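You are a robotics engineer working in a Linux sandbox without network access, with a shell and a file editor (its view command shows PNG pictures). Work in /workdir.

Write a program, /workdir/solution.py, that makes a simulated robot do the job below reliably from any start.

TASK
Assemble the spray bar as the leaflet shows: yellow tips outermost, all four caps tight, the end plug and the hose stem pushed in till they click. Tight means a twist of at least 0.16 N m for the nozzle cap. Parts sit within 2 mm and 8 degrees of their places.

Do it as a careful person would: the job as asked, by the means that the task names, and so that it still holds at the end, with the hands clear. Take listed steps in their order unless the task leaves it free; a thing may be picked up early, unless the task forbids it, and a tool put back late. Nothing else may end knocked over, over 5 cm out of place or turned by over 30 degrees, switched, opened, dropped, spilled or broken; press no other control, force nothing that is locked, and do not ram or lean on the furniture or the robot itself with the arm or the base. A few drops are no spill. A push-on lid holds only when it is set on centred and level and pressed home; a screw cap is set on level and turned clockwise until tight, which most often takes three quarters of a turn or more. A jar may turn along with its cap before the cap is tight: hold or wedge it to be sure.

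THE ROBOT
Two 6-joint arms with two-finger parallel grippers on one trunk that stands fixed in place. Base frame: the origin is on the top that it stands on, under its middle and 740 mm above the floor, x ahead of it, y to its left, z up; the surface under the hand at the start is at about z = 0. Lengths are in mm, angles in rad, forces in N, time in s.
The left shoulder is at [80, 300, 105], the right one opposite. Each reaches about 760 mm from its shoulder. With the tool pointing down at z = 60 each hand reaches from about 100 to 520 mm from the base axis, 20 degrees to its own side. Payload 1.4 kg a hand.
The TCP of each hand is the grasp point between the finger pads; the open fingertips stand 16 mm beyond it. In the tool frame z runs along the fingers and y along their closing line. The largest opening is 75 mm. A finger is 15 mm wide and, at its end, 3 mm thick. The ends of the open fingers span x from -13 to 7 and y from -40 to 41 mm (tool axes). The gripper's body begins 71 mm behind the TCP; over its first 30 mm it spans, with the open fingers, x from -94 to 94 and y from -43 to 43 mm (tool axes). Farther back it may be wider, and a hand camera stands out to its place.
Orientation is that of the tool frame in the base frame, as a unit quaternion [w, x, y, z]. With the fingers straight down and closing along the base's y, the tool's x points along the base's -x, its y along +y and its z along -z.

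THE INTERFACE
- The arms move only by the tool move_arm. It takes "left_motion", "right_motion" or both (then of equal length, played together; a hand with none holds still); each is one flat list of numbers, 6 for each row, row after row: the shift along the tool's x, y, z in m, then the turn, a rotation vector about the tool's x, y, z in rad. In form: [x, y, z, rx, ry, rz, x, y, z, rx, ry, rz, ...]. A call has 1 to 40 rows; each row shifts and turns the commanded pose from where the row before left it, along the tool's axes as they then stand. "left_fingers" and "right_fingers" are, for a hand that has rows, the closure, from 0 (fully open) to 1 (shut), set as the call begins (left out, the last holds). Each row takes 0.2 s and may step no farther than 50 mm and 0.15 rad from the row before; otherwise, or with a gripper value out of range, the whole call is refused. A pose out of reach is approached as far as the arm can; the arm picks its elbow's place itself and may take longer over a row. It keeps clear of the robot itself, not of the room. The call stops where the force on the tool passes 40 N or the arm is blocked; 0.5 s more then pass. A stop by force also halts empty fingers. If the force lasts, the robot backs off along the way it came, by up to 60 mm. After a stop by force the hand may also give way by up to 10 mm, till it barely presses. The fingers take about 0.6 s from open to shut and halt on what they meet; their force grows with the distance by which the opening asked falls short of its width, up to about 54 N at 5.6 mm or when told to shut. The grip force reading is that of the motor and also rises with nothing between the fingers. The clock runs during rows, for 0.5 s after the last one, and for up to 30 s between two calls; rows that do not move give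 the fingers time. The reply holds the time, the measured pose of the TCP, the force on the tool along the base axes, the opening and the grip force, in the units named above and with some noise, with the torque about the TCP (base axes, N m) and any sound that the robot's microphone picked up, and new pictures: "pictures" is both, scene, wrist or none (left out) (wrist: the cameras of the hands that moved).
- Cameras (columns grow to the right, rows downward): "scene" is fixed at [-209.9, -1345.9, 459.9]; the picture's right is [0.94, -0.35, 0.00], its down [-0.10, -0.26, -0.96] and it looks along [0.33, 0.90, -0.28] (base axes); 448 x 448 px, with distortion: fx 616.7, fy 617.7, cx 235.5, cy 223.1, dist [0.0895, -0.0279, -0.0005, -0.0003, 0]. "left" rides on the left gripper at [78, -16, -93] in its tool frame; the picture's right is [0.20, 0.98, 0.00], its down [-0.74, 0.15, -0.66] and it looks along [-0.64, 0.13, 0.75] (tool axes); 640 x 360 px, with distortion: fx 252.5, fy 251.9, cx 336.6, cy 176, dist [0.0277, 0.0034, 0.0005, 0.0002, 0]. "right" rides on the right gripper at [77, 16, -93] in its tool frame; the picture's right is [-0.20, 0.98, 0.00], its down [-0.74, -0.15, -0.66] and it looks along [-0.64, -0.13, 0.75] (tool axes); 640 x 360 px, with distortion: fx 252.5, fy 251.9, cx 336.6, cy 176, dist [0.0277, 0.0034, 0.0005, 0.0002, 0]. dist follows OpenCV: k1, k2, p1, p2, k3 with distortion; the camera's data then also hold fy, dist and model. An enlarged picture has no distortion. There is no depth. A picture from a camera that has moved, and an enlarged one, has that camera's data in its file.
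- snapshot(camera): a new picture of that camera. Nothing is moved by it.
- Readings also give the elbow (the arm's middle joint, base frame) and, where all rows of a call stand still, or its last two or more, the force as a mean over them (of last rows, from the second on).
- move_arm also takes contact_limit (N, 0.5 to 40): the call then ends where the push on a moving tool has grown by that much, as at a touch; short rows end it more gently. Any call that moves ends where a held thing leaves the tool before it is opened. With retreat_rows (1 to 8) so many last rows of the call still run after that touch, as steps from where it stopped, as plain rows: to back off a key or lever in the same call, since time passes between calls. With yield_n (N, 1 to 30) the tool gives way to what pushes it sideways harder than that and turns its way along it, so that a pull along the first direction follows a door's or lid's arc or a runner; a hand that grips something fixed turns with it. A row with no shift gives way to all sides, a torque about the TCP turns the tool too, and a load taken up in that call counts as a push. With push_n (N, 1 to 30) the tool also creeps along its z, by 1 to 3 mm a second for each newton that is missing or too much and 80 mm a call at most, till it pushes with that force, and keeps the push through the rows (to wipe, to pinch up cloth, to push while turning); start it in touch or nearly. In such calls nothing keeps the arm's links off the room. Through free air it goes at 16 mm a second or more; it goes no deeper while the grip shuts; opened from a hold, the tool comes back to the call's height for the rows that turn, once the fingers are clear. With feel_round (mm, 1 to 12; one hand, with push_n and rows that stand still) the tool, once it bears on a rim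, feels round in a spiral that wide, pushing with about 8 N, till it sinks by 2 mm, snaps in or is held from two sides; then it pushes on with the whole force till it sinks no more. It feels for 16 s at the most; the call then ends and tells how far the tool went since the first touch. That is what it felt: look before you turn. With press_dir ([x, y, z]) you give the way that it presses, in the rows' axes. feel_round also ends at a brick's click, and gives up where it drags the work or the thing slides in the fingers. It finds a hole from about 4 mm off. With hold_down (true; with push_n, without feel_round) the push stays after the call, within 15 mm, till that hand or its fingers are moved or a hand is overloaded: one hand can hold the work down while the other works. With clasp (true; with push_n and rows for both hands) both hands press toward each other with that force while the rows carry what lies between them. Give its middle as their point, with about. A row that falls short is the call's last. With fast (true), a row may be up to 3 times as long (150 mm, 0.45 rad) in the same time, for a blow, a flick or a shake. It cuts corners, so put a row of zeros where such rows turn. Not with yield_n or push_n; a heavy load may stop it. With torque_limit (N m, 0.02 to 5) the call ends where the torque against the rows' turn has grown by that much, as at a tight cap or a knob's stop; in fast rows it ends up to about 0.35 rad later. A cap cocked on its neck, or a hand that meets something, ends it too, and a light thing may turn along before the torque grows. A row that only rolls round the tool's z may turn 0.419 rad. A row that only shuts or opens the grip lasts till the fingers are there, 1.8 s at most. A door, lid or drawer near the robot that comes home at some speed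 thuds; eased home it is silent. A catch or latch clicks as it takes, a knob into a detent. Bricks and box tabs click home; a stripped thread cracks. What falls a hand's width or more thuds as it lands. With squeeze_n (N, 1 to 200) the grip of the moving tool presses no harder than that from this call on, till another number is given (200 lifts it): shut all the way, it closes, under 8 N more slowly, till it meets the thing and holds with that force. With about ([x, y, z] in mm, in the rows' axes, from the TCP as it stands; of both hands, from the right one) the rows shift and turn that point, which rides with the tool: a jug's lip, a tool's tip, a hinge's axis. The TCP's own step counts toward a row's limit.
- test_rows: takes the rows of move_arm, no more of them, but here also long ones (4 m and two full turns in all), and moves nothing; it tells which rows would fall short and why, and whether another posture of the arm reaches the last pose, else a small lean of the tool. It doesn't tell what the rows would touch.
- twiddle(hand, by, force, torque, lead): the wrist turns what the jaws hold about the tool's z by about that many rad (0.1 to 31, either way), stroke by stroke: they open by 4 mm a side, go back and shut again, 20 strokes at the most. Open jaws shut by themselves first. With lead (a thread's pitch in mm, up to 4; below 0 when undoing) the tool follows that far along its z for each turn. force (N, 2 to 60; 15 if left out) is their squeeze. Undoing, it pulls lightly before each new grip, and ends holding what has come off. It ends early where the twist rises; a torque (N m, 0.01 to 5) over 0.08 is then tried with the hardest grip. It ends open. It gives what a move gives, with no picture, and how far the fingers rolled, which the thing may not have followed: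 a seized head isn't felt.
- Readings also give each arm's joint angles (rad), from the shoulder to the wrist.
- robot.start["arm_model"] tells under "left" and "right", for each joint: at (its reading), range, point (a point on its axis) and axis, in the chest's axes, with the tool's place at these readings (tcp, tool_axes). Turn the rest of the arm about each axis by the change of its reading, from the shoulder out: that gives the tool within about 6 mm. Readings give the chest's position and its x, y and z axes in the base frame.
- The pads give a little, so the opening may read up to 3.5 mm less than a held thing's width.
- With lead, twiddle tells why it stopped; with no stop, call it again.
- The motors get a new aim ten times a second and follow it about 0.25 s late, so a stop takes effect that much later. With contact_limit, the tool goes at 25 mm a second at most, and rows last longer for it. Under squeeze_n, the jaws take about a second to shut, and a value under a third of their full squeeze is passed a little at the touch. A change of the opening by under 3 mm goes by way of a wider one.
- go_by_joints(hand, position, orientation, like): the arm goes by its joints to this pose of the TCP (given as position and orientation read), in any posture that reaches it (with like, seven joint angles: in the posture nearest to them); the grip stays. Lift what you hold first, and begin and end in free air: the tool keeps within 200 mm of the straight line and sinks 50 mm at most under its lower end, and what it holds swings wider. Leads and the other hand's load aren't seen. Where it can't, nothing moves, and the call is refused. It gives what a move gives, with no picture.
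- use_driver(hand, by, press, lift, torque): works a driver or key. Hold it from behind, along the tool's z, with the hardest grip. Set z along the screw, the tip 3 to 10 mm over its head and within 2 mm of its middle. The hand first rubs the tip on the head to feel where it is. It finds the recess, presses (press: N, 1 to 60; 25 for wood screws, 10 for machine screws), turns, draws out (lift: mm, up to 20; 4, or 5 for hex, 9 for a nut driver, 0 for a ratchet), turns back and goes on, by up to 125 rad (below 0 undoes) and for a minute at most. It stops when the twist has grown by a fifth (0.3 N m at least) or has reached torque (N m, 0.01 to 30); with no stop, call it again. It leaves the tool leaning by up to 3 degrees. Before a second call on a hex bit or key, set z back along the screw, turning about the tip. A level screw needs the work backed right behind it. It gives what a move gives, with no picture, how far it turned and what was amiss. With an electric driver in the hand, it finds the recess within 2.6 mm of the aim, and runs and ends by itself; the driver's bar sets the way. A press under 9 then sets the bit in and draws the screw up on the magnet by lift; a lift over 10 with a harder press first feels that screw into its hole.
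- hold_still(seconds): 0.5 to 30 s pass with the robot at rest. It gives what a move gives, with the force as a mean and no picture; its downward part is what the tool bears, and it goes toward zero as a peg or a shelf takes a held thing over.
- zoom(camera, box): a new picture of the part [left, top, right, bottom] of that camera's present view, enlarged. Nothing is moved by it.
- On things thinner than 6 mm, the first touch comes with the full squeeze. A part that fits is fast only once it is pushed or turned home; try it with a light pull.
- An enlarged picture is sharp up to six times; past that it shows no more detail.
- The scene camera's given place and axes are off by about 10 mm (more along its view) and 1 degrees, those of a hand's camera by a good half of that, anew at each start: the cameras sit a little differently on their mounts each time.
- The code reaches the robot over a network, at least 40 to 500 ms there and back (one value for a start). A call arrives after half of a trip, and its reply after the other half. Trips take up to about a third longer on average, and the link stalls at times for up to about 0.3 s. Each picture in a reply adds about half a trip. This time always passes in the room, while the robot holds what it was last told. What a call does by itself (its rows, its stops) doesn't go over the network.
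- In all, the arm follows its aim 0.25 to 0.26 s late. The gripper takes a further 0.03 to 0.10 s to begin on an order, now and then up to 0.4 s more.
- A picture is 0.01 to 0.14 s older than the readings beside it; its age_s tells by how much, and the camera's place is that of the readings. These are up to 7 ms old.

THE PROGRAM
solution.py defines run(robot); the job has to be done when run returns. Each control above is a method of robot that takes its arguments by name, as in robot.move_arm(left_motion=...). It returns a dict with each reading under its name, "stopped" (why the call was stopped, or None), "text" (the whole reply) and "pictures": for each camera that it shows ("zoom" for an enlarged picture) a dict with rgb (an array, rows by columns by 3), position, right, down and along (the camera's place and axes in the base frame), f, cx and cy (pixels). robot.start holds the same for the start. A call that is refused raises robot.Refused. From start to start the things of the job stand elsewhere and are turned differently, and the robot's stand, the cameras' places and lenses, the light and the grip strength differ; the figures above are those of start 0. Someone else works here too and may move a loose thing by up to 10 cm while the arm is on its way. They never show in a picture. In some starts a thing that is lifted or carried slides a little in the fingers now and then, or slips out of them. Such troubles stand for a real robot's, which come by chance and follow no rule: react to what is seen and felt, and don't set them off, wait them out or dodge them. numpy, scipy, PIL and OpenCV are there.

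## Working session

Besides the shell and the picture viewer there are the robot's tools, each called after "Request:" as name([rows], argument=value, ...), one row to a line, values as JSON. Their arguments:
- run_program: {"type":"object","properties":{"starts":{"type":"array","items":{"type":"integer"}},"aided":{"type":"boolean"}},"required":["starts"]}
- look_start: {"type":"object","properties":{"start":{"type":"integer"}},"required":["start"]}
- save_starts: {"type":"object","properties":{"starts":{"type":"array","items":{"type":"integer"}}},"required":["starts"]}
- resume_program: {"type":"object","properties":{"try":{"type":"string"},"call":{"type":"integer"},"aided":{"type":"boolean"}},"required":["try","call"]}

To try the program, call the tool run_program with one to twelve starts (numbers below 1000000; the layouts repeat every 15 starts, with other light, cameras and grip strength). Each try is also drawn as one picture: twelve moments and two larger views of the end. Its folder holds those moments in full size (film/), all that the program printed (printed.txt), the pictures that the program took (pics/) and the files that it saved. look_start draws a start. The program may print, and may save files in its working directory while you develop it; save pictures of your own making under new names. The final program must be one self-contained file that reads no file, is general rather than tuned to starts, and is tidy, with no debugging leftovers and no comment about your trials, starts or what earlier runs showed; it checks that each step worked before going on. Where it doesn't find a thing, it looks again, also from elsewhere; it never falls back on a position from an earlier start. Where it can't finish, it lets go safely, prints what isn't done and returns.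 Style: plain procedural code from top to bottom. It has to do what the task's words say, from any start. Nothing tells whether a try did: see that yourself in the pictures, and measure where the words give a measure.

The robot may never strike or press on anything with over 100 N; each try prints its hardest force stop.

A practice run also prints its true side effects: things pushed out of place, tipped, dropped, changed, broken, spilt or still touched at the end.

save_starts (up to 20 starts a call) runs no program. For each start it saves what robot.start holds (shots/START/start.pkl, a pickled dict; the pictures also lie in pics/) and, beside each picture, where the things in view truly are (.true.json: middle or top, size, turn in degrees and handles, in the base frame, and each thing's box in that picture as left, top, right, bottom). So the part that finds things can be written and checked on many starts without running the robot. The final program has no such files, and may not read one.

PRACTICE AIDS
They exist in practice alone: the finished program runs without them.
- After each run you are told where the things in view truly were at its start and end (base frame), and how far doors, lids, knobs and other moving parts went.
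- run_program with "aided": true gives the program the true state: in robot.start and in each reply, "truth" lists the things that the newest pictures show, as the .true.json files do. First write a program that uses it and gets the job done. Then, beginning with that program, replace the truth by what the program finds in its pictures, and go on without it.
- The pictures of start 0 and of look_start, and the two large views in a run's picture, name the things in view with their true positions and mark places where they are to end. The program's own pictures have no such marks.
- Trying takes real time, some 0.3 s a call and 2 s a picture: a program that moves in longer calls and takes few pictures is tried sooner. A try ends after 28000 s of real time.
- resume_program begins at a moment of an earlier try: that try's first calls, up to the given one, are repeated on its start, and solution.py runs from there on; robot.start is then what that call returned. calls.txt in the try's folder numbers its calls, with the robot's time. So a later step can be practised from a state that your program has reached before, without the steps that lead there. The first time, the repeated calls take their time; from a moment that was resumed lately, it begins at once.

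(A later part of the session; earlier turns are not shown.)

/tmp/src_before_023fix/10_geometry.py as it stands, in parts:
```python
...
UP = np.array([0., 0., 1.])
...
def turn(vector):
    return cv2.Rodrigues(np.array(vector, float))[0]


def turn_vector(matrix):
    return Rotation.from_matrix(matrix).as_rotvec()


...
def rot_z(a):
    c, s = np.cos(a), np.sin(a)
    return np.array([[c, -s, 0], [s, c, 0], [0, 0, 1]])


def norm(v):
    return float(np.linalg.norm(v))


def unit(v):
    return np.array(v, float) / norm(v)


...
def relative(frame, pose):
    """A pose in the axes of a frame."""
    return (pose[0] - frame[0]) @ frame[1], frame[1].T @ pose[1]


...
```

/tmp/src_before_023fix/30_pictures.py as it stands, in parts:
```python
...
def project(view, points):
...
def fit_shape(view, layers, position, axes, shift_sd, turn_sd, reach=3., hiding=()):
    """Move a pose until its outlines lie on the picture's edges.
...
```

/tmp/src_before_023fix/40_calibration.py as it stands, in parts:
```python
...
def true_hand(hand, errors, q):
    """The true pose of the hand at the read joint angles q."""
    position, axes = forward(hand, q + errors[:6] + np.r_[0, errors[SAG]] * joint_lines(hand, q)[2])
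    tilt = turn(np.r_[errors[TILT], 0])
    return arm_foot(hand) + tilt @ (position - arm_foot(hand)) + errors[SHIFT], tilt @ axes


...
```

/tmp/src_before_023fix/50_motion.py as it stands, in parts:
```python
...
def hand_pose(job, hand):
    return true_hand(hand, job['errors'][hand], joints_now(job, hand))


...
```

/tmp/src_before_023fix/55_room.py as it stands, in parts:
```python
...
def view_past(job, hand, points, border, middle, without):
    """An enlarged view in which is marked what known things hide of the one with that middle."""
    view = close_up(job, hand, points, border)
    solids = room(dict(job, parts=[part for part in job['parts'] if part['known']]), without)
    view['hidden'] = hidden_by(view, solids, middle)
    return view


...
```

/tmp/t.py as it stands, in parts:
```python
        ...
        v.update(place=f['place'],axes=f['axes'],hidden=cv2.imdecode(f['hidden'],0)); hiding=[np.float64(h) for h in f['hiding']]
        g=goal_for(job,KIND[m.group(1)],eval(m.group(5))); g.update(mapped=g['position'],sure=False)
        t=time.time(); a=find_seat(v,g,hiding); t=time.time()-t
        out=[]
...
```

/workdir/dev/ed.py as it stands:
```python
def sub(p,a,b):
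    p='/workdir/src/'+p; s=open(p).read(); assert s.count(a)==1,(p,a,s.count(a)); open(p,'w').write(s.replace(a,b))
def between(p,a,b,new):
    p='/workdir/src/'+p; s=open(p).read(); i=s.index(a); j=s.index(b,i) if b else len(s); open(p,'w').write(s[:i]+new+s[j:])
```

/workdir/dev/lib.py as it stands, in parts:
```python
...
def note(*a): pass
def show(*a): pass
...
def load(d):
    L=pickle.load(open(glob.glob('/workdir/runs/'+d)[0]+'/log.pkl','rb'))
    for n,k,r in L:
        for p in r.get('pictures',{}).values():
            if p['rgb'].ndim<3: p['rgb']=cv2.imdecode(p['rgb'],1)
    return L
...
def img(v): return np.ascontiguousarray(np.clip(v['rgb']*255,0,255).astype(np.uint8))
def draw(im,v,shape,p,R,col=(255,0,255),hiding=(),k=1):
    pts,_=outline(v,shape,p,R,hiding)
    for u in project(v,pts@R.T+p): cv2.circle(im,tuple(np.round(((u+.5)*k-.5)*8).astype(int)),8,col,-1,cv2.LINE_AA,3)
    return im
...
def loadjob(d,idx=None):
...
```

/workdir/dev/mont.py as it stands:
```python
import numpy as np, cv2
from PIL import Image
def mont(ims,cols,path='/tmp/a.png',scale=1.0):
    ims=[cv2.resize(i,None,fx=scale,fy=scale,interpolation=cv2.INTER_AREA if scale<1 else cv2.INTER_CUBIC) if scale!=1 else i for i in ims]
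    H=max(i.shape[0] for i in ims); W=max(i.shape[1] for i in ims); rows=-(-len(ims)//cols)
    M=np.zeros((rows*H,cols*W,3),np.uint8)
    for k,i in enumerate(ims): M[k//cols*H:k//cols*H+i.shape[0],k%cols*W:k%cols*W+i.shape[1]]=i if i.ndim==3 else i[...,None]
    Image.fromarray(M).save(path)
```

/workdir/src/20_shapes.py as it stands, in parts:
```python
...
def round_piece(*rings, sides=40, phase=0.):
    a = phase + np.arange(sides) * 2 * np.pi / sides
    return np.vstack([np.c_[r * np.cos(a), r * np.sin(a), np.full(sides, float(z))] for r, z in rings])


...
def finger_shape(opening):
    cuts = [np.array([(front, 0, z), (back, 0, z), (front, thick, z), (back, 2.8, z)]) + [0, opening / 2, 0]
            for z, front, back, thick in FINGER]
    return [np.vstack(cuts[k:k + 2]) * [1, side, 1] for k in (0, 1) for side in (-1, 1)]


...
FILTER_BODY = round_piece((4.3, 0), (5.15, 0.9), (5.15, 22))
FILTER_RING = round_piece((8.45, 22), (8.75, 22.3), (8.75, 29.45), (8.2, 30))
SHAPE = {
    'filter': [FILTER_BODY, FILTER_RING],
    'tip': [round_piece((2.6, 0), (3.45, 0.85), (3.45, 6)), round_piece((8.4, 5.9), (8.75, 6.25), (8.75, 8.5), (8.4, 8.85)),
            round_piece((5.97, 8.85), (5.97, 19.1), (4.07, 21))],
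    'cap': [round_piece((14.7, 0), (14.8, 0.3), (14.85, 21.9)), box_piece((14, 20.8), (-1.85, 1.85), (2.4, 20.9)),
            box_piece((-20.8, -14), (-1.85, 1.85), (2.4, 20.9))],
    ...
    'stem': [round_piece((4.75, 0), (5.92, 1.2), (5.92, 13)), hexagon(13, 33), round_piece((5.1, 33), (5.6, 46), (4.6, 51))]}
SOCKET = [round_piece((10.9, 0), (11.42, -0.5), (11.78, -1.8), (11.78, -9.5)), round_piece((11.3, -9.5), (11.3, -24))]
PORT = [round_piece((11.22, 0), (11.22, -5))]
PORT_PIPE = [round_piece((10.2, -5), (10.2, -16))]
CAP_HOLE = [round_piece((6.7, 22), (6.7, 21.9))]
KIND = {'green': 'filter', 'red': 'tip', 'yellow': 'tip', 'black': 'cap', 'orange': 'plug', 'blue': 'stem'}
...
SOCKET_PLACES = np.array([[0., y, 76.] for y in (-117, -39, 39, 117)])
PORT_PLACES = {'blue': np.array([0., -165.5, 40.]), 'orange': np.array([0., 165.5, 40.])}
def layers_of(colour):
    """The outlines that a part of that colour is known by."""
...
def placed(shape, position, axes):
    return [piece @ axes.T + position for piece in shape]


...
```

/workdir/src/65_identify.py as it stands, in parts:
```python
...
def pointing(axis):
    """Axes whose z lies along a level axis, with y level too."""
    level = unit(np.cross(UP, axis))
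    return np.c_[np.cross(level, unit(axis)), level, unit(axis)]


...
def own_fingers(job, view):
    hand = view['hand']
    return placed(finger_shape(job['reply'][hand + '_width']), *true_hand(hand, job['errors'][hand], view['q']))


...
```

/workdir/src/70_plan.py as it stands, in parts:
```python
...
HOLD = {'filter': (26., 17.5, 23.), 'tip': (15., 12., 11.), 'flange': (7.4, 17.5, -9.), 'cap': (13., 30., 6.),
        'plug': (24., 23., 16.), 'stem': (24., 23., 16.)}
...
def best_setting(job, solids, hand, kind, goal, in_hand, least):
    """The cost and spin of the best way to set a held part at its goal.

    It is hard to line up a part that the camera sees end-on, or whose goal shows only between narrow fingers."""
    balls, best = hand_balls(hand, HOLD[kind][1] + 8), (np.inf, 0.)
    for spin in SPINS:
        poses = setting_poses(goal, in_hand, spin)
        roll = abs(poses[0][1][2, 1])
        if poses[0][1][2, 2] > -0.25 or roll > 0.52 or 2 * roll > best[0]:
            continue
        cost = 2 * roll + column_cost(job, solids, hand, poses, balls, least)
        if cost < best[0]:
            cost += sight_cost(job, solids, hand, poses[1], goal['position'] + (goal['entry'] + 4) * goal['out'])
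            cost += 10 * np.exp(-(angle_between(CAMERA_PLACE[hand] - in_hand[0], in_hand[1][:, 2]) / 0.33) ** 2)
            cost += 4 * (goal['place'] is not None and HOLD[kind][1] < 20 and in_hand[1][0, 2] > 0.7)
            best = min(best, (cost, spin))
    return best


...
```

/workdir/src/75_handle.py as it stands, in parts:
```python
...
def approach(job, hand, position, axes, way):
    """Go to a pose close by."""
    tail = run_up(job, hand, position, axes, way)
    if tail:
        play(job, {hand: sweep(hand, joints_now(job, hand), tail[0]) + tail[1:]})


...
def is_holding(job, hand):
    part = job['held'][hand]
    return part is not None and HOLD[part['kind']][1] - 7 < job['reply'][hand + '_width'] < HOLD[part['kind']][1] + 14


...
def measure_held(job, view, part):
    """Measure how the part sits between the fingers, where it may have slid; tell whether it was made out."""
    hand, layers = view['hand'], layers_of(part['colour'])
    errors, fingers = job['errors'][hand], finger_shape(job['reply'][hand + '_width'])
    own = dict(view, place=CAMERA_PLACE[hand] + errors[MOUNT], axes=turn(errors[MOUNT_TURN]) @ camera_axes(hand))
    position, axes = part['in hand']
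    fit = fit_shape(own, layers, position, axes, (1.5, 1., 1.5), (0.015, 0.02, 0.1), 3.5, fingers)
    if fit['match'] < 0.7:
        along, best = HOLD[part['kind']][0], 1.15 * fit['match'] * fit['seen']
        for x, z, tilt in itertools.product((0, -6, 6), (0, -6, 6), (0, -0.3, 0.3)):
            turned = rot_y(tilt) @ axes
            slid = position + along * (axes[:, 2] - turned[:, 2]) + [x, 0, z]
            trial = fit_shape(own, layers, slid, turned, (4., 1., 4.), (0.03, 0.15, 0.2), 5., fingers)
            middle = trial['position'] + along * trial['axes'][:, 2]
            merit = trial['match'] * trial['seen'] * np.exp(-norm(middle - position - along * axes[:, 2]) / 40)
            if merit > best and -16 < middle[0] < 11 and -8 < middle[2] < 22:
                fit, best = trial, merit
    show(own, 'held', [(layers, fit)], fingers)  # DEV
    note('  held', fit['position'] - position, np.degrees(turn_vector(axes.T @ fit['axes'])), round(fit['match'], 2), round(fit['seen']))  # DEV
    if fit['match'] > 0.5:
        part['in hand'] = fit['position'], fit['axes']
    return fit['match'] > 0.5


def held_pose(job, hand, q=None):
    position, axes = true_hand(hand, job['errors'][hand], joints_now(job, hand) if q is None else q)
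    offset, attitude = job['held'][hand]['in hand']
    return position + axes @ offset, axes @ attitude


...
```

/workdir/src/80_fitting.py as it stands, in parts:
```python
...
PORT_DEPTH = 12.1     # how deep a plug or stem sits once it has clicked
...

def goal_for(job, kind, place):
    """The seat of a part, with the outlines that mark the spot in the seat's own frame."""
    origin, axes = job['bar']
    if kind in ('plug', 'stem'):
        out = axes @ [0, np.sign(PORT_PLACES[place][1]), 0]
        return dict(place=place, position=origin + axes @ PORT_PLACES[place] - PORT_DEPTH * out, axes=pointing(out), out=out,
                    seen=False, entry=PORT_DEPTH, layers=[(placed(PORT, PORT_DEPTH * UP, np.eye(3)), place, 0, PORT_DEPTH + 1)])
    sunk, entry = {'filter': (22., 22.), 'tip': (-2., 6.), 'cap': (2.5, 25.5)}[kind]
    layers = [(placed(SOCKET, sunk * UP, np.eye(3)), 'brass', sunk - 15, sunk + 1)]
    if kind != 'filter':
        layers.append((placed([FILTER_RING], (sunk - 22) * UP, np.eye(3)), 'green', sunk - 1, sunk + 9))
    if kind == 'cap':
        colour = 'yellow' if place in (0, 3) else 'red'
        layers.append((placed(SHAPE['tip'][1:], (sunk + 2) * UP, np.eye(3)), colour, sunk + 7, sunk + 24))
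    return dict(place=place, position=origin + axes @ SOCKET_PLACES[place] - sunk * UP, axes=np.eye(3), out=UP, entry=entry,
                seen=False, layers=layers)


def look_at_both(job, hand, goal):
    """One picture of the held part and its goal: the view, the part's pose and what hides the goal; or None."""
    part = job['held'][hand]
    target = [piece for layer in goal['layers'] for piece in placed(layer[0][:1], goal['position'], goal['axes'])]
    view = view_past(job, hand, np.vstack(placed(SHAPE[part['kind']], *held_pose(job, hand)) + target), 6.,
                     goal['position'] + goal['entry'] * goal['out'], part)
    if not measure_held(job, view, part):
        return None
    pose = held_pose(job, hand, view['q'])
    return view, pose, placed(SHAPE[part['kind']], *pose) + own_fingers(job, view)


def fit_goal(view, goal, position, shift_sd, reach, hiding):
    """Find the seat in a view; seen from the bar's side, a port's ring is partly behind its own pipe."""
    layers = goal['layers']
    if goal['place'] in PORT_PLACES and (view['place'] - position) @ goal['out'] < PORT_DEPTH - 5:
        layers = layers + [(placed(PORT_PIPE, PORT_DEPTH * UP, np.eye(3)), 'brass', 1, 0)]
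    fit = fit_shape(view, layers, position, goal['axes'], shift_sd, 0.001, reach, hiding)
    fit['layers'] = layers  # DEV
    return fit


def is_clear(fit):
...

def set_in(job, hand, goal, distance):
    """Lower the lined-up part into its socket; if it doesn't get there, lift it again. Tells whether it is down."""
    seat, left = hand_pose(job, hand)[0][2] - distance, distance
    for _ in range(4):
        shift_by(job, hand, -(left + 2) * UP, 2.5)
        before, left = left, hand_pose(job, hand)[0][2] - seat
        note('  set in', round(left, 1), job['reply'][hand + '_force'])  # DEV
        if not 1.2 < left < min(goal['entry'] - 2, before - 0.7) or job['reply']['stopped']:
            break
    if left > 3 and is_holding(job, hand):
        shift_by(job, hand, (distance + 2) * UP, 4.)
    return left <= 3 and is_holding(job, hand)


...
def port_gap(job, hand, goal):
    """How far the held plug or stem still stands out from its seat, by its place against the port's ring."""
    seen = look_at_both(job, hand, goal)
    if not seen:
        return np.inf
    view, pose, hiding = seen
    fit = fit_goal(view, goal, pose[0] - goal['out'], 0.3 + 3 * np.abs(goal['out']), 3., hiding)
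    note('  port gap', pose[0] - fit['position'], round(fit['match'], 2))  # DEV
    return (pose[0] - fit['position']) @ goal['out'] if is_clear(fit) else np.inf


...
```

View /tmp/m.png

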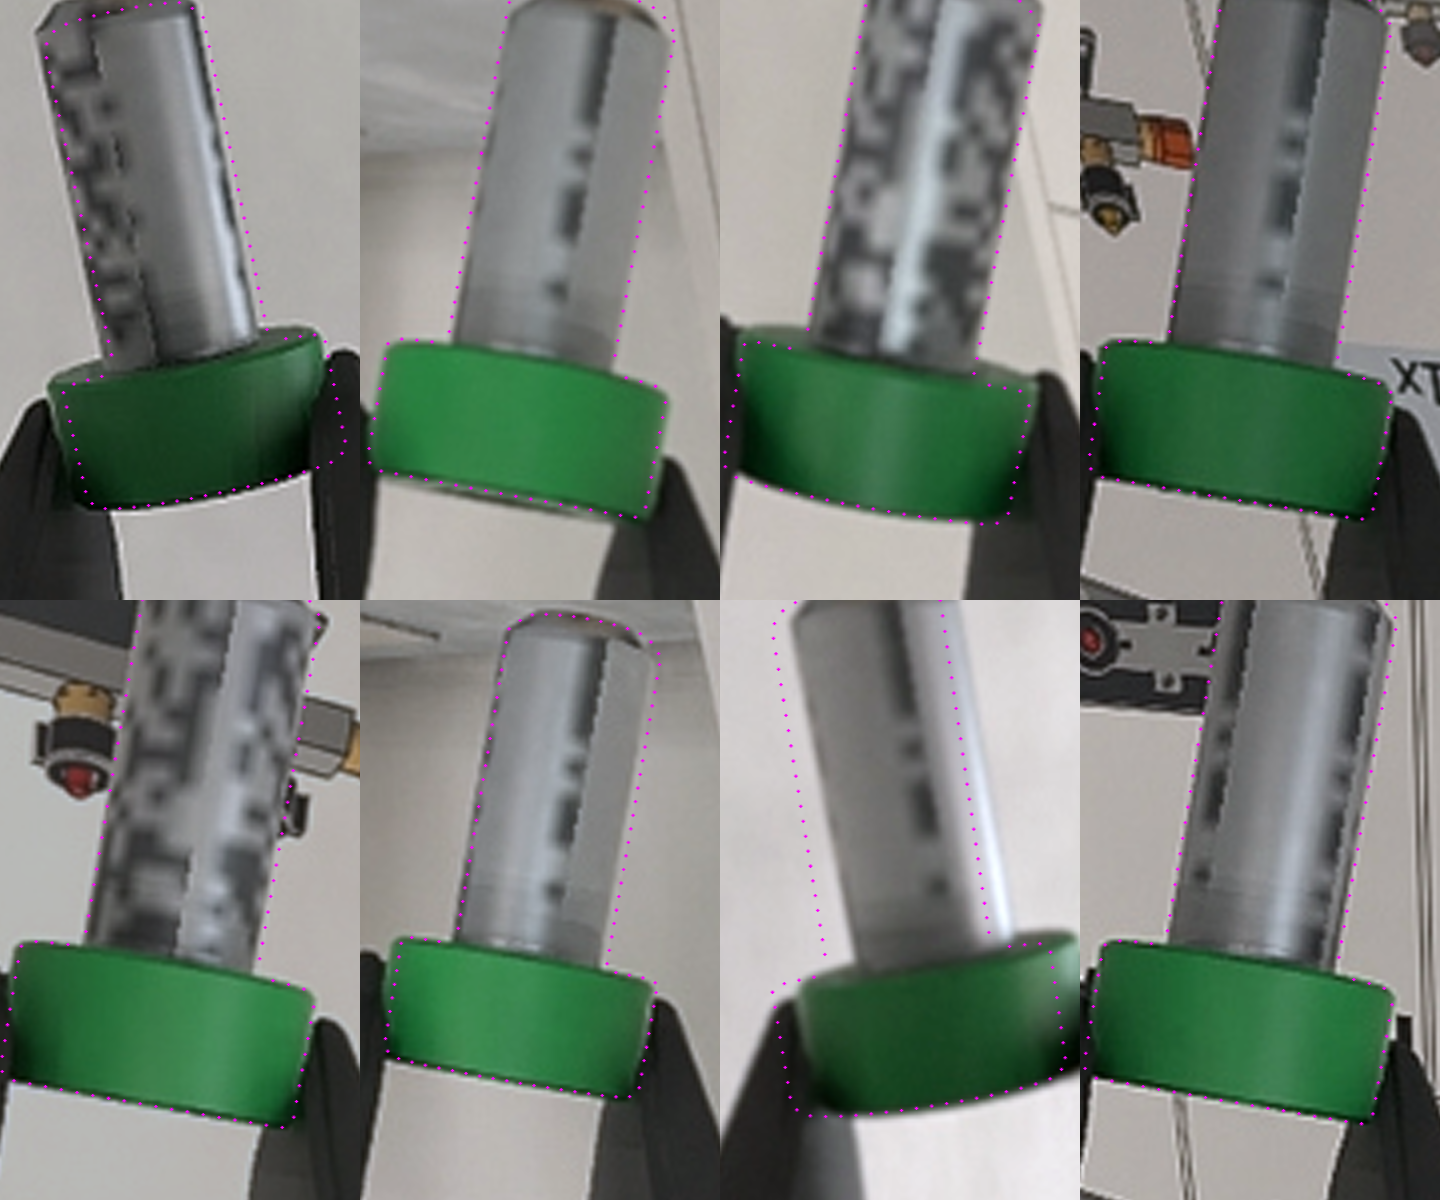

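```bash
cd /workdir && cat > /tmp/t2.py <<'EOF'
exec(open('/workdir/dev/lib.py').read())
ims=[]
for run,i,j in (('021_start15',57,62),('021_start23',171,176),('021_start27',139,144),('023_start32',54,59),('023_start36',135,140),('023_start38',171,176),('023_start38',259,264),('023_start39',128,133),('023_start38',193,204),('023_start38',259,270)):
    d=glob.glob('/workdir/runs/'+run)[0]; F=pickle.load(open(d+'/fits.pkl','rb'))
    f=[f for f in F if f['i']==i and f['name']=='refit'][0]; h=[f for f in F if f['i']==j and f['name']=='held'][0]
    L,V,job=loadjob(run,{i,j}); v,w=V; v.update(place=f['place'],axes=f['axes']); w.update(place=h['place'],axes=h['axes'])
    tool=true_hand(v['hand'],job['errors'][v['hand']],v['q']); p,R=relative(tool,(f['fit']['position'],f['fit']['axes']))
    R=R@rot_z(np.arctan2(-R[1,0],R[1,1])); p=p-[0,p[1]+26*R[1,2],0]; m0=p+26*R[:,2]
    k=3; im=cv2.resize(img(w),None,fx=k,fy=k,interpolation=cv2.INTER_CUBIC); out=[]
    for op,col in ((18.4,(0,255,255)),(22,(255,0,255))):
        a=fit_shape(w,layers_of('green'),p,R,(1.5,1.,1.5),(0.015,0.02,0.1),3.5,finger_shape(op)); m1=a['position']+26*a['axes'][:,2]
        ray=m1-w['place']; pos=a['position']+ray*(norm(m0-w['place'])/norm(ray)-1)
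        out+=['%.2f drift %.1f'%(a['match'],norm(ray)-norm(m0-w['place'])),pos+26*a['axes'][:,2]-m0,np.degrees(turn_vector(R.T@a['axes']))[:2]]
        draw(im,w,SHAPE['filter'],pos,a['axes'],col,(),k)
    print(run,*out)
    c=((project(w,m1-10*h['fit']['axes'][:,2])+.5)*k).astype(int); im=np.pad(im,((400,400),(400,400),(0,0)))
    ims.append(im[c[1]+400-260:c[1]+400+260,c[0]+400-145:c[0]+400+145])
cv2.imwrite('/tmp/m.png',np.vstack([np.hstack(ims[:5]),np.hstack(ims[5:])])[...,::-1])
EOF
python /tmp/t2.py
```

```text
021_start15 0.93 drift -0.4 [-0.74  0.68 -0.33] [-1.16 -5.67] 0.85 drift -0.5 [ 0.01 -0.35 -0.07] [-0.13 -0.56]
021_start23 0.96 drift 1.8 [1.73 0.85 1.04] [0.25 0.83] 0.97 drift 1.4 [1.71 0.86 1.03] [0.34 0.78]
021_start27 0.93 drift 0.6 [-1.   -0.55 -0.63] [ 0.48 -7.56] 0.86 drift 1.6 [-0.91  0.79 -0.78] [-0.05 -7.28]
023_start32 1.00 drift 1.4 [ 0.26 -0.19  0.2 ] [-0.4  -0.55] 0.89 drift 0.8 [ 0.26 -0.17  0.2 ] [-0.42 -0.36]
023_start36 1.00 drift 1.4 [-0.8   0.21 -0.57] [ 0.39 -1.02] 0.91 drift 1.1 [-0.78  0.06 -0.54] [ 0.23 -0.8 ]
023_start38 0.98 drift 1.9 [0.19 0.31 0.1 ] [ 0.86 -1.22] 0.95 drift 1.5 [0.16 0.35 0.08] [ 0.9  -1.48]
023_start38 0.65 drift 1.5 [ 0.11 -1.22 -0.08] [ 0.95 -2.17] 0.69 drift 1.9 [ 0.14 -0.08  0.08] [ 0.11 -0.99]
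023_start39 0.93 drift 2.2 [ 0.18  1.06 -0.02] [-0.11  0.24] 0.95 drift 2.2 [ 0.19  1.07 -0.01] [-0.2  0.3]
023_start38 0.71 drift -0.8 [0.05 0.23 0.01] [-0.22  2.86] 0.74 drift -0.7 [0.05 0.24 0.01] [-0.24  2.86]
023_start38 0.94 drift 1.7 [ 0.19 -0.15  0.11] [ 0.58 -0.49] 0.77 drift 0.5 [-0.44 -0.12 -0.3 ] [-0.24 -5.81]
```

View /tmp/m.png

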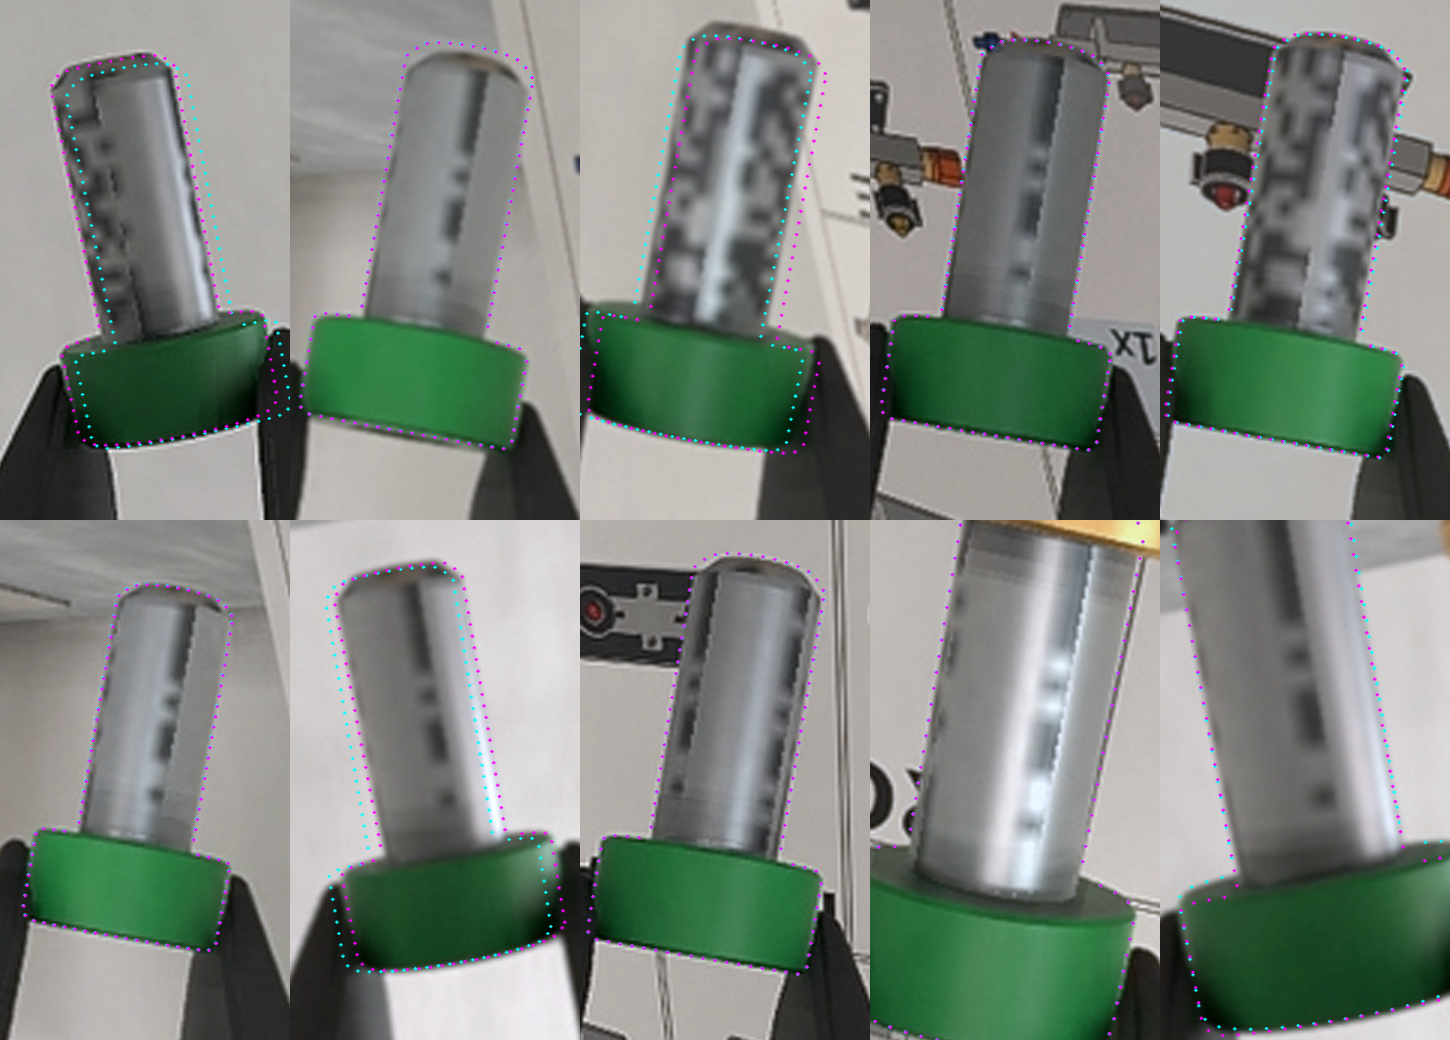

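```bash
cd /workdir && cat > /tmp/t2.py <<'EOF'
exec(open('/workdir/dev/lib.py').read())
np.set_printoptions(precision=1)
ims=[]
for run,i,js in (('021_start15',57,(62,72)),('021_start23',171,(176,200)),('021_start27',139,(144,152)),('023_start32',54,(59,68)),('023_start36',135,(140,148)),('023_start38',259,(264,270)),('023_start39',128,(133,138)),('023_start38',193,(198,208))):
    d=glob.glob('/workdir/runs/'+run)[0]; F=pickle.load(open(d+'/fits.pkl','rb'))
    f=[f for f in F if f['i']==i and f['name']=='refit'][0]; H=[f for f in F if js[0]<=f['i']<=js[1] and f['name']=='held'][:4]
    L,V,job=loadjob(run,{i}|{h['i'] for h in H}); v=V[0]
    tool=true_hand(v['hand'],job['errors'][v['hand']],v['q']); p,R=relative(tool,(f['fit']['position'],f['fit']['axes']))
    R=R@rot_z(np.arctan2(-R[1,0],R[1,1])); p=p-[0,p[1]+26*R[1,2],0]; p0,R0=p,R; print(run)
    for name,layers,sd in (('ring',layers_of('green'),0.004),('body',[([FILTER_BODY],'any',0,20)]+layers_of('green'),0.004),('body',[([FILTER_BODY],'any',0,20)]+layers_of('green'),0.02)):
        p,R=p0,R0; out=[]
        for h,w in zip(H,V[1:]):
            w.update(place=h['place'],axes=h['axes'])
            a=fit_shape(w,layers,p,R,(1.5,1.,1.5),(0.015,sd,0.1),2.,()); p,R=a['position'],a['axes']
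            out.append('%.2f %s %4.1f|'%(a['match'],((p-p0)@w['axes']),np.degrees(turn_vector(R0.T@R))[1]))
            if name=='body' and sd<0.01 and h is H[0]:
                k=3; im=cv2.resize(img(w),None,fx=k,fy=k,interpolation=cv2.INTER_CUBIC); draw(im,w,SHAPE['filter'],p,R,(255,0,255),(),k)
                c=((project(w,p+16*R[:,2])+.5)*k).astype(int); im=np.pad(im,((400,400),(400,400),(0,0))); ims.append(im[c[1]+400-260:c[1]+400+260,c[0]+400-170:c[0]+400+170])
        print('  ',name,sd,*out)
cv2.imwrite('/tmp/m.png',np.vstack([np.hstack(ims[:4]),np.hstack(ims[4:])])[...,::-1])
EOF
python /tmp/t2.py
```

```text
021_start15
   ring 0.004 0.62 [-0.4  0.2 -0.7] -0.0| 0.56 [-0.3  0.4 -1.1] -0.0| 0.59 [-0.3  0.4 -1.5]  0.0| 0.55 [-0.3  0.4 -1.3]  0.0|
   body 0.004 0.72 [-0.3  0.2 -1.1] -0.0| 0.66 [-0.2  0.3 -1.2] -0.1| 0.67 [-0.2  0.4 -1.4] -0.1| 0.66 [-0.2  0.3 -1.3] -0.1|
   body 0.02 0.72 [-0.3  0.2 -0.9] -0.1| 0.71 [-0.2  0.3 -1.1] -0.2| 0.71 [-0.3  0.4 -1.3]  0.0| 0.65 [-0.2  0.3 -1.3] -0.1|
021_start23
   ring 0.004 0.98 [ 1.3 -2.   1.4]  0.4| 0.97 [ 1.6 -2.   1.8]  0.3| 0.96 [ 1.5 -1.8  1.1]  0.1| 0.97 [ 1.6 -1.8  0.9]  0.4|
   body 0.004 0.95 [ 1.4 -2.1  3. ]  0.2| 0.93 [ 1.6 -2.1  2.8]  0.1| 0.95 [ 1.5 -2.1  3.1]  0.1| 0.92 [ 1.5 -2.1  3. ]  0.1|
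   body 0.02 0.96 [ 1.5 -2.   3. ] -0.6| 0.95 [ 1.5 -1.9  2.8] -1.0| 0.94 [ 1.5 -2.1  3.3] -0.0| 0.93 [ 1.4 -2.1  3. ]  0.2|
021_start27
   ring 0.004 0.61 [0.1 0.1 3.2] -0.0| 0.62 [-0.1  0.2  3.4] -0.1| 0.63 [-0.1  0.1  4.8] -0.1|
   body 0.004 0.71 [-0.4  0.1  2.5] -0.1| 0.70 [-0.4  0.1  4.2] -0.1| 0.65 [-0.4  0.1  4.3] -0.0|
   body 0.02 0.61 [-0.3  0.2  0. ] -1.8| 0.68 [-0.2  0.3 -0.2] -2.0| 0.68 [-0.2  0.3 -0.2] -2.2|
023_start32
   ring 0.004 0.93 [-0.3 -0.4  0.2] -0.1| 0.90 [-0.3 -0.3 -0.4] -0.2| 0.87 [-0.2 -0.3 -0.4] -0.2| 0.87 [-0.2 -0.3  0.2] -0.4|
   body 0.004 0.92 [-0.3 -0.5  0.5] -0.1| 0.93 [-0.3 -0.3  0.1] -0.3| 0.89 [-0.3 -0.4  0.5] -0.4| 0.89 [-0.3 -0.4  1. ] -0.5|
   body 0.02 0.90 [-0.3 -0.5  1.2] -0.4| 0.87 [-0.3 -0.4  1.1] -0.7| 0.87 [-0.3 -0.5  1.3] -0.7| 0.88 [-0.3 -0.5  1.2] -0.7|
023_start36
   ring 0.004 0.90 [-0.   0.7  1.3] -0.1| 0.87 [-0.1  0.8  0.6] -0.2| 0.86 [-0.   0.9  0.7] -0.3| 0.88 [0.  0.9 0.9] -0.4|
   body 0.004 0.89 [-0.1  0.7  0.9]  0.0| 0.81 [-0.1  0.8  0.6] -0.1| 0.83 [-0.1  0.8  0.7] -0.1| 0.83 [-0.1  0.8  0.7] -0.2|
   body 0.02 0.90 [-0.1  0.7  0.9] -0.1| 0.78 [-0.1  0.9  0.7] -0.5| 0.85 [-0.2  0.9  1. ] -0.8| 0.85 [-0.1  0.9  1.2] -1.2|
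023_start38
   ring 0.004 0.61 [-0.1 -0.5  2.6] -0.1| 0.59 [-0.1 -0.5  3.4] -0.1| 0.60 [-0.1 -0.3  1.7] -0.1| 0.60 [-0.1 -0.3  1.4] -0.1|
   body 0.004 0.73 [ 0.1 -0.5  2.1] -0.1| 0.64 [ 0.1 -0.4  1.5] -0.1| 0.64 [ 0.1 -0.3  1.3] -0.1| 0.63 [ 0.1 -0.4  1.7] -0.1|
   body 0.02 0.71 [ 0.1 -0.5  1.9] -1.1| 0.62 [ 0.1 -0.2  1.2] -2.5| 0.63 [ 0.1 -0.2  1.2] -3.2| 0.73 [ 0.1 -0.2  1.4] -4.1|
023_start39
   ring 0.004 0.96 [ 1.  -0.2  2.1]  0.0| 0.95 [ 1.  -0.1  1.3]  0.0|
   body 0.004 0.95 [ 0.9 -0.3  2.2]  0.1| 0.96 [ 1.  -0.1  1.7]  0.1|
   body 0.02 0.95 [ 1.  -0.3  1.7]  1.0| 0.94 [ 1.1 -0.2  1.4]  0.7|
023_start38
   ring 0.004 0.62 [0.1 0.2 0.2]  0.2| 0.63 [ 0.2  0.3 -0.7]  0.3| 0.69 [ 0.2  0.3 -1.5]  0.6| 0.72 [ 0.1  0.4 -2.5]  0.8|
   body 0.004 0.72 [ 0.4  0.3 -1.3]  0.2| 0.68 [ 0.4  0.4 -1.9]  0.3| 0.65 [ 0.6  0.5 -4.2]  0.4| 0.76 [ 0.5  0.5 -2.4]  0.6|
   body 0.02 0.79 [ 0.4  0.3 -1.8]  2.5| 0.74 [ 0.4  0.4 -2.1]  3.2| 0.65 [ 0.4  0.4 -1.9]  3.0| 0.78 [ 0.5  0.5 -2.5]  3.2|
```

```bash
cd /workdir && cat > /tmp/p.py <<'EOF'
exec(open('dev/ed.py').read())
between('20_shapes.py',"SOCKET = [","CAP_HOLE =",'''SOCKET_NECK = round_piece((11.3, -9.5), (11.3, -24))
PORT = round_piece((11.22, 0), (11.22, -5))
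PORT_PIPE = round_piece((10.2, -5), (10.2, -16))
PORT_NOSE = round_piece((10.2, 0), (10.2, 1))
''')
between('80_fitting.py',"def goal_for","def set_in",'''def goal_for(job, kind, place):
    """The seat of a part; mouth is how far above the seat the socket or port ends, match how well it was seen so far."""
    origin, axes = job['bar']
    mouth, entry = {'filter': (22., 22.), 'tip': (-2., 6.), 'cap': (2.5, 25.5)}.get(kind, (PORT_DEPTH, PORT_DEPTH))
    if place in PORT_PLACES:
        out = axes @ [0, np.sign(PORT_PLACES[place][1]), 0]
        position, attitude = origin + axes @ PORT_PLACES[place] - mouth * out, pointing(out)
    else:
        out, position, attitude = UP, origin + axes @ SOCKET_PLACES[place] - mouth * UP, np.eye(3)
    return dict(kind=kind, place=place, position=position, mapped=position, axes=attitude, out=out, mouth=mouth,
                entry=entry, match=0.)


def seat_layers(goal, facing):
    """The outlines that mark a seat, in its own frame; facing is the cosine of the angle that it is seen from.

    From the side, a port's ring is partly behind its own pipe and a socket's thread looks slimmer."""
    mouth = goal['mouth']
    if goal['place'] in PORT_PLACES:
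        pipe = [([(PORT_PIPE if facing < -0.04 else PORT_NOSE) + mouth * UP], 'brass', 1, 0)]
        return [([PORT + mouth * UP], goal['place'], 0, mouth + 1)] + (pipe if facing < 0.6 else [])
    crest = 11.78 if facing > 0.35 else 11.6
    thread = round_piece((10.9, 0), (11.42, -0.5), (crest, -1.8), (crest, -9.5))
    layers = [([thread + mouth * UP, SOCKET_NECK + mouth * UP], 'brass', mouth - 15, mouth + 1)]
    if goal['kind'] != 'filter':
        layers.append(([FILTER_RING + (mouth - 22) * UP], 'green', mouth - 1, mouth + 9))
    if goal['kind'] == 'cap':
        colour = 'yellow' if goal['place'] in (0, 3) else 'red'
        layers.append(([piece + (mouth + 2) * UP for piece in SHAPE['tip'][1:]], colour, mouth + 7, mouth + 24))
    return layers


def look_at_both(job, hand, goal):
    """One picture of the held part and its goal: the view, the part's pose and what hides the goal; or None."""
    part = job['held'][hand]
    target = placed([shape[0] for shape, *_ in seat_layers(goal, 1.)], goal['position'], goal['axes'])
    view = view_past(job, hand, np.vstack(placed(SHAPE[part['kind']], *held_pose(job, hand)) + target), 6.,
                     goal['position'] + goal['entry'] * goal['out'], part)
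    if not measure_held(job, view, part):
        return None
    pose = held_pose(job, hand, view['q'])
    return view, pose, placed(SHAPE[part['kind']], *pose) + own_fingers(job, view)


def fit_seat(view, goal, position, shift_sd, reach, hiding):
    layers = seat_layers(goal, unit(view['place'] - position - goal['mouth'] * goal['out']) @ goal['out'])
    fit = fit_shape(view, layers, position, goal['axes'], shift_sd, 0.001, reach, hiding)
    fit['layers'] = layers  # DEV
    return fit


def is_clear(fit):
    return fit['match'] > 0.6 and fit['seen'] > 12


def update_seat(view, goal, hiding):
    """Measure where the seat is; until it has been seen well, it is also sought round about."""
    fits = [fit_seat(view, goal, goal['position'], 2., 4., hiding)]
    if max(fits[0]['match'], goal['match']) < 0.8:
        for offset in itertools.product((-8, -4, 0, 4, 8), repeat=2):
            fits.append(fit_seat(view, goal, goal['position'] + view['axes'][:, :2] @ offset, 2., 3., hiding))
    fit = max(fits, key=lambda fit: fit['match'] * fit['seen'] * (norm(fit['position'] - goal['mapped']) < 14))
    show(view, 'goal', [(fit['layers'], fit)], hiding)  # DEV
    note('  goal', fit['position'], round(fit['match'], 2), round(fit['seen']), len(fits))  # DEV
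    if is_clear(fit) and norm(fit['position'] - goal['mapped']) < 14:
        goal.update(position=fit['position'], match=max(fit['match'], goal['match']))


def line_up(job, hand, goal, aim):
    """Bring the held part onto the goal's axis, or aim mm off it toward the camera, just before it enters.

    Returns how far it then is from its seat, or None if that fails."""
    out, wait = goal['out'], goal['entry'] + 5
    for tries_left in range(5, -1, -1):
        seen = is_holding(job, hand) and look_at_both(job, hand, goal)
        if not seen:
            return None
        view, pose, hiding = seen
        update_seat(view, goal, hiding)
        if not goal['match'] and tries_left < 5:
            return None
        target = goal['position'] + aim * unit(np.cross(out, np.cross(view['place'] - goal['position'], out)))
        distance = (pose[0] - target) @ out
        aside, askew = pose[0] - target - distance * out, np.cross(pose[1][:, 2], out)
        note('  aside', aside, 'gap', round(distance - goal['entry'], 1), 'askew', round(np.degrees(norm(askew)), 1))  # DEV
        slack = 1. if tries_left > 2 else 1.8
        if goal['match'] and norm(aside) < 0.8 * slack and norm(askew) < 0.03 * slack and distance < wait + 4 * slack:
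            return distance
        position, axes = hand_pose(job, hand)
        ahead = target + (wait if goal['match'] else wait + 6) * out
        approach(job, hand, ahead + turn(askew) @ (position - pose[0]), turn(askew) @ axes, -out)
    return None


''')
sub('80_fitting.py',"    fit = fit_goal(view, goal, pose[0] - goal['out'], 0.3 + 3 * np.abs(goal['out']), 3., hiding)\n","    fit = fit_seat(view, goal, pose[0] - goal['out'], 0.3 + 3 * np.abs(goal['out']), 3., hiding)\n    show(view, 'goal', [(fit['layers'], fit)], hiding)  # DEV\n")
sub('75_handle.py',"""    position, axes = part['in hand']
    fit = fit_shape(own, layers, position, axes, (1.5, 1., 1.5), (0.015, 0.02, 0.1), 3.5, fingers)
    if fit['match'] < 0.7:
        along, best = HOLD[part['kind']][0], 1.15 * fit['match'] * fit['seen']
""","""    (position, axes), along, reach = part['in hand'], HOLD[part['kind']][0], 3.5
    if part['kind'] == 'filter' and -0.45 < unit(own['place'] - position - along * axes[:, 2]) @ axes[:, 2] < 0.25:
        # From the side, its ring alone shows too little.
        layers, fingers, reach = [([FILTER_BODY], 'any', 0, 20)] + layers, [], 2.
    fit = fit_shape(own, layers, position, axes, (1.5, 1., 1.5), (0.015, 0.02, 0.1), reach, fingers)
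    if fit['match'] < 0.7:
        best = 1.15 * fit['match'] * fit['seen']
""")
sub('70_plan.py',"cost += 4 * (goal['place'] is not None and HOLD[kind][1] < 20 and in_hand[1][0, 2] > 0.7)","cost += 7 * (goal['place'] is not None and HOLD[kind][1] < 20 and in_hand[1][0, 2] > 0.55)")
EOF
python /tmp/p.py; grep -n "SOCKET\b\|PORT\b\|'layers'\|'seen'\]" src/*.py | cut -c1-140
sed -e "s/g.update(mapped=g\['position'\],sure=False)//; s/t=time.time(); a=find_seat(v,g,hiding)/t=time.time(); a=find_seat(v,dict(g),hiding)/" -e "s/^rng=/def find_seat(v,g,h):\n    global show\n    R=[]; show=lambda v,n,f,h: R.append(f[0][1]); update_seat(v,g,h); return R[0]\nrng=/" /tmp/t.py > /tmp/t3.py; (python /tmp/t3.py 0 > /tmp/o0 2>&1 & python /tmp/t3.py 1 > /tmp/o1 2>&1; wait); cat /tmp/o0 /tmp/o1 | grep -v "\-1\.4\| 0\.15 \| 1\.7"
```

```text
src/20_shapes.py:40:PORT = round_piece((11.22, 0), (11.22, -5))
src/65_identify.py:114:    fit = max(fits, key=lambda fit: fit['match'] * fit['seen'])
src/75_handle.py:144:        best = 1.15 * fit['match'] * fit['seen']
src/75_handle.py:150:            merit = trial['match'] * trial['seen'] * np.exp(-norm(middle - position - along * axes[:, 2]) / 40)
src/75_handle.py:154:    note('  held', fit['position'] - position, np.degrees(turn_vector(axes.T @ fit['axes'])), round(fit['match'], 2), r
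src/80_fitting.py:30:        return [([PORT + mouth * UP], goal['place'], 0, mouth + 1)] + (pipe if facing < 0.6 else [])
src/80_fitting.py:57:    fit['layers'] = layers  # DEV
src/80_fitting.py:62:    return fit['match'] > 0.6 and fit['seen'] > 12
src/80_fitting.py:71:    fit = max(fits, key=lambda fit: fit['match'] * fit['seen'] * (norm(fit['position'] - goal['mapped']) < 14))
src/80_fitting.py:72:    show(view, 'goal', [(fit['layers'], fit)], hiding)  # DEV
src/80_fitting.py:73:    note('  goal', fit['position'], round(fit['match'], 2), round(fit['seen']), len(fits))  # DEV
src/80_fitting.py:132:    show(view, 'goal', [(fit['layers'], fit)], hiding)  # DEV
start15 62 green 1.11 old 0.87 new 0.96 49 moved 0.5 to last 0.3 0.1s 0.1(0.96) 0.3(0.96) 0.2(0.96)
start15 169 yellow 1.24 old 0.72 new 0.80 54 moved 0.1 to last 1.4 1.5s 0.4(0.71) 0.1(0.78) 0.2(0.79)
start26 146 yellow -0.2 old 0.70 new 0.83 47 moved 2.0 to last 1.5 1.9s 2.1(0.74) 2.0(0.72) 2.0(0.71)
start26 401 black 0.0 old 0.85 new 0.84 57 moved 0.2 to last 1.4 0.2s 0.9(0.85) 0.6(0.85) 0.7(0.84)
start26 466 blue 1.46 old 1.00 new 1.00 32 moved 0.1 to last 0.5 0.1s 0.2(1.00) 0.2(1.00) 0.0(1.00)
start21 267 red -1.24 old 1.00 new 1.00 8 moved 0.3 to last 0.7 0.1s 2.6(1.00) 1.0(1.00) 1.0(1.00)
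start21 294 red -1.28 old 0.87 new 0.87 21 moved 0.4 to last 0.5 0.1s 2.2(0.83) 2.7(0.80) 2.2(0.83)
start21 328 red 1.24 old 0.65 new 0.66 35 moved 0.1 to last 0.8 2.6s 11.2(0.77) 11.1(0.77) 0.2(0.66)
start31 152 yellow 0.0 old 1.00 new 1.00 72 moved 0.1 to last 0.4 0.1s 0.2(1.00) 0.0(1.00) 0.0(1.00)
start33 196 yellow 1.21 old 0.76 new 0.66 45 moved 4.2 to last 0.5 2.1s 0.2(0.66) 0.3(0.66) 3.1(0.85)
start33 512 orange 0.99 old 0.62 new 1.00 38 moved 0.1 to last 0.5 0.0s 14.9(1.00) 0.0(1.00) 0.0(1.00)
start33 540 blue 0.99 old 0.64 new 1.00 36 moved 0.1 to last 0.1 0.1s 0.0(1.00) 0.1(1.00) 0.1(1.00)
start39 133 green 0.95 old 0.93 new 0.98 46 moved 0.3 to last 1.0 0.1s 0.5(1.00) 1.0(0.98) 0.8(0.98)
start39 598 blue 0.99 old 0.62 new 1.00 36 moved 0.1 to last 0.5 0.1s 0.1(1.00) 0.1(1.00) 0.2(1.00)
start23 176 green 0.96 old 0.94 new 1.00 48 moved 1.4 to last 1.0 1.0s 0.1(1.00) 0.1(0.98) 0.4(1.00)
start23 328 yellow 1.24 old 0.85 new 0.91 59 moved 0.2 to last 1.5 0.1s 0.4(0.89) 2.5(0.80) 0.2(0.87)
start23 712 blue 1.47 old 1.00 new 1.00 33 moved 0.1 to last 0.2 0.0s 0.2(1.00) 0.1(1.00) 0.1(1.00)
start27 34 green 0.3 old 0.98 new 0.98 46 moved 0.1 to last 0.3 0.1s 0.1(0.98) 0.1(0.98) 0.2(0.98)
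start27 144 green 1.11 old 0.92 new 0.98 49 moved 0.7 to last 1.3 0.0s 0.2(0.96) 0.2(0.98) 0.2(0.96)
start27 507 orange 1.28 old 0.95 new 1.00 32 moved 0.4 to last 1.4 0.1s 0.1(1.00) 11.2(1.00) 0.1(1.00)
start30 136 yellow 1.23 old 0.92 new 0.86 59 moved 0.9 to last 1.1 0.1s 0.4(0.97) 0.9(0.90) 0.2(0.85)
start32 59 green 0.95 old 0.98 new 0.98 48 moved 0.2 to last 0.9 0.1s 0.1(0.98) 0.2(0.98) 0.2(1.00)
start32 431 black 0.6 old 0.78 new 0.78 88 moved 0.1 to last 0.8 3.9s 0.0(0.79) 0.2(0.83) 0.0(0.81)
start32 493 orange -1.22 old 1.00 new 1.00 29 moved 0.2 to last 0.8 0.1s 0.2(1.00) 0.2(1.00) 0.6(1.00)
start32 521 blue 0.98 old 0.62 new 1.00 37 moved 0.2 to last 0.8 0.1s 0.1(1.00) 0.1(1.00) 0.1(1.00)
start34 509 orange 0.99 old 0.62 new 1.00 36 moved 0.2 to last 0.5 0.1s 0.2(1.00) 0.2(1.00) 0.2(1.00)
start36 140 green 0.96 old 0.94 new 1.00 50 moved 0.3 to last 0.6 0.1s 0.1(1.00) 0.3(1.00) 0.2(1.00)
start36 195 green 0.3 old 1.00 new 1.00 43 moved 0.0 to last 1.2 0.1s 0.2(1.00) 0.2(1.00) 0.0(1.00)
start36 651 orange 1.46 old 1.00 new 1.00 33 moved 0.1 to last 0.4 0.1s 0.1(1.00) 0.0(1.00) 0.1(1.00)
start38 176 green 0.96 old 0.44 new 1.00 48 moved 12.1 to last 11.4 1.4s 0.4(1.00) 0.1(1.00) 0.4(1.00)
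start38 198 green 1.11 old 0.55 new 0.94 44 moved 12.1 to last 6.8 1.4s 0.8(1.00) 0.1(0.94) 0.1(0.92)
start38 264 green 1.11 old 0.89 new 0.85 37 moved 0.6 to last 6.1 0.1s 0.6(0.83) 0.5(0.83) 0.3(0.91)
start51 475 black 0.0 old 0.79 new 0.79 54 moved 0.2 to last 1.0 3.1s 0.1(0.79) 3.6(0.85) 0.5(0.80)
```

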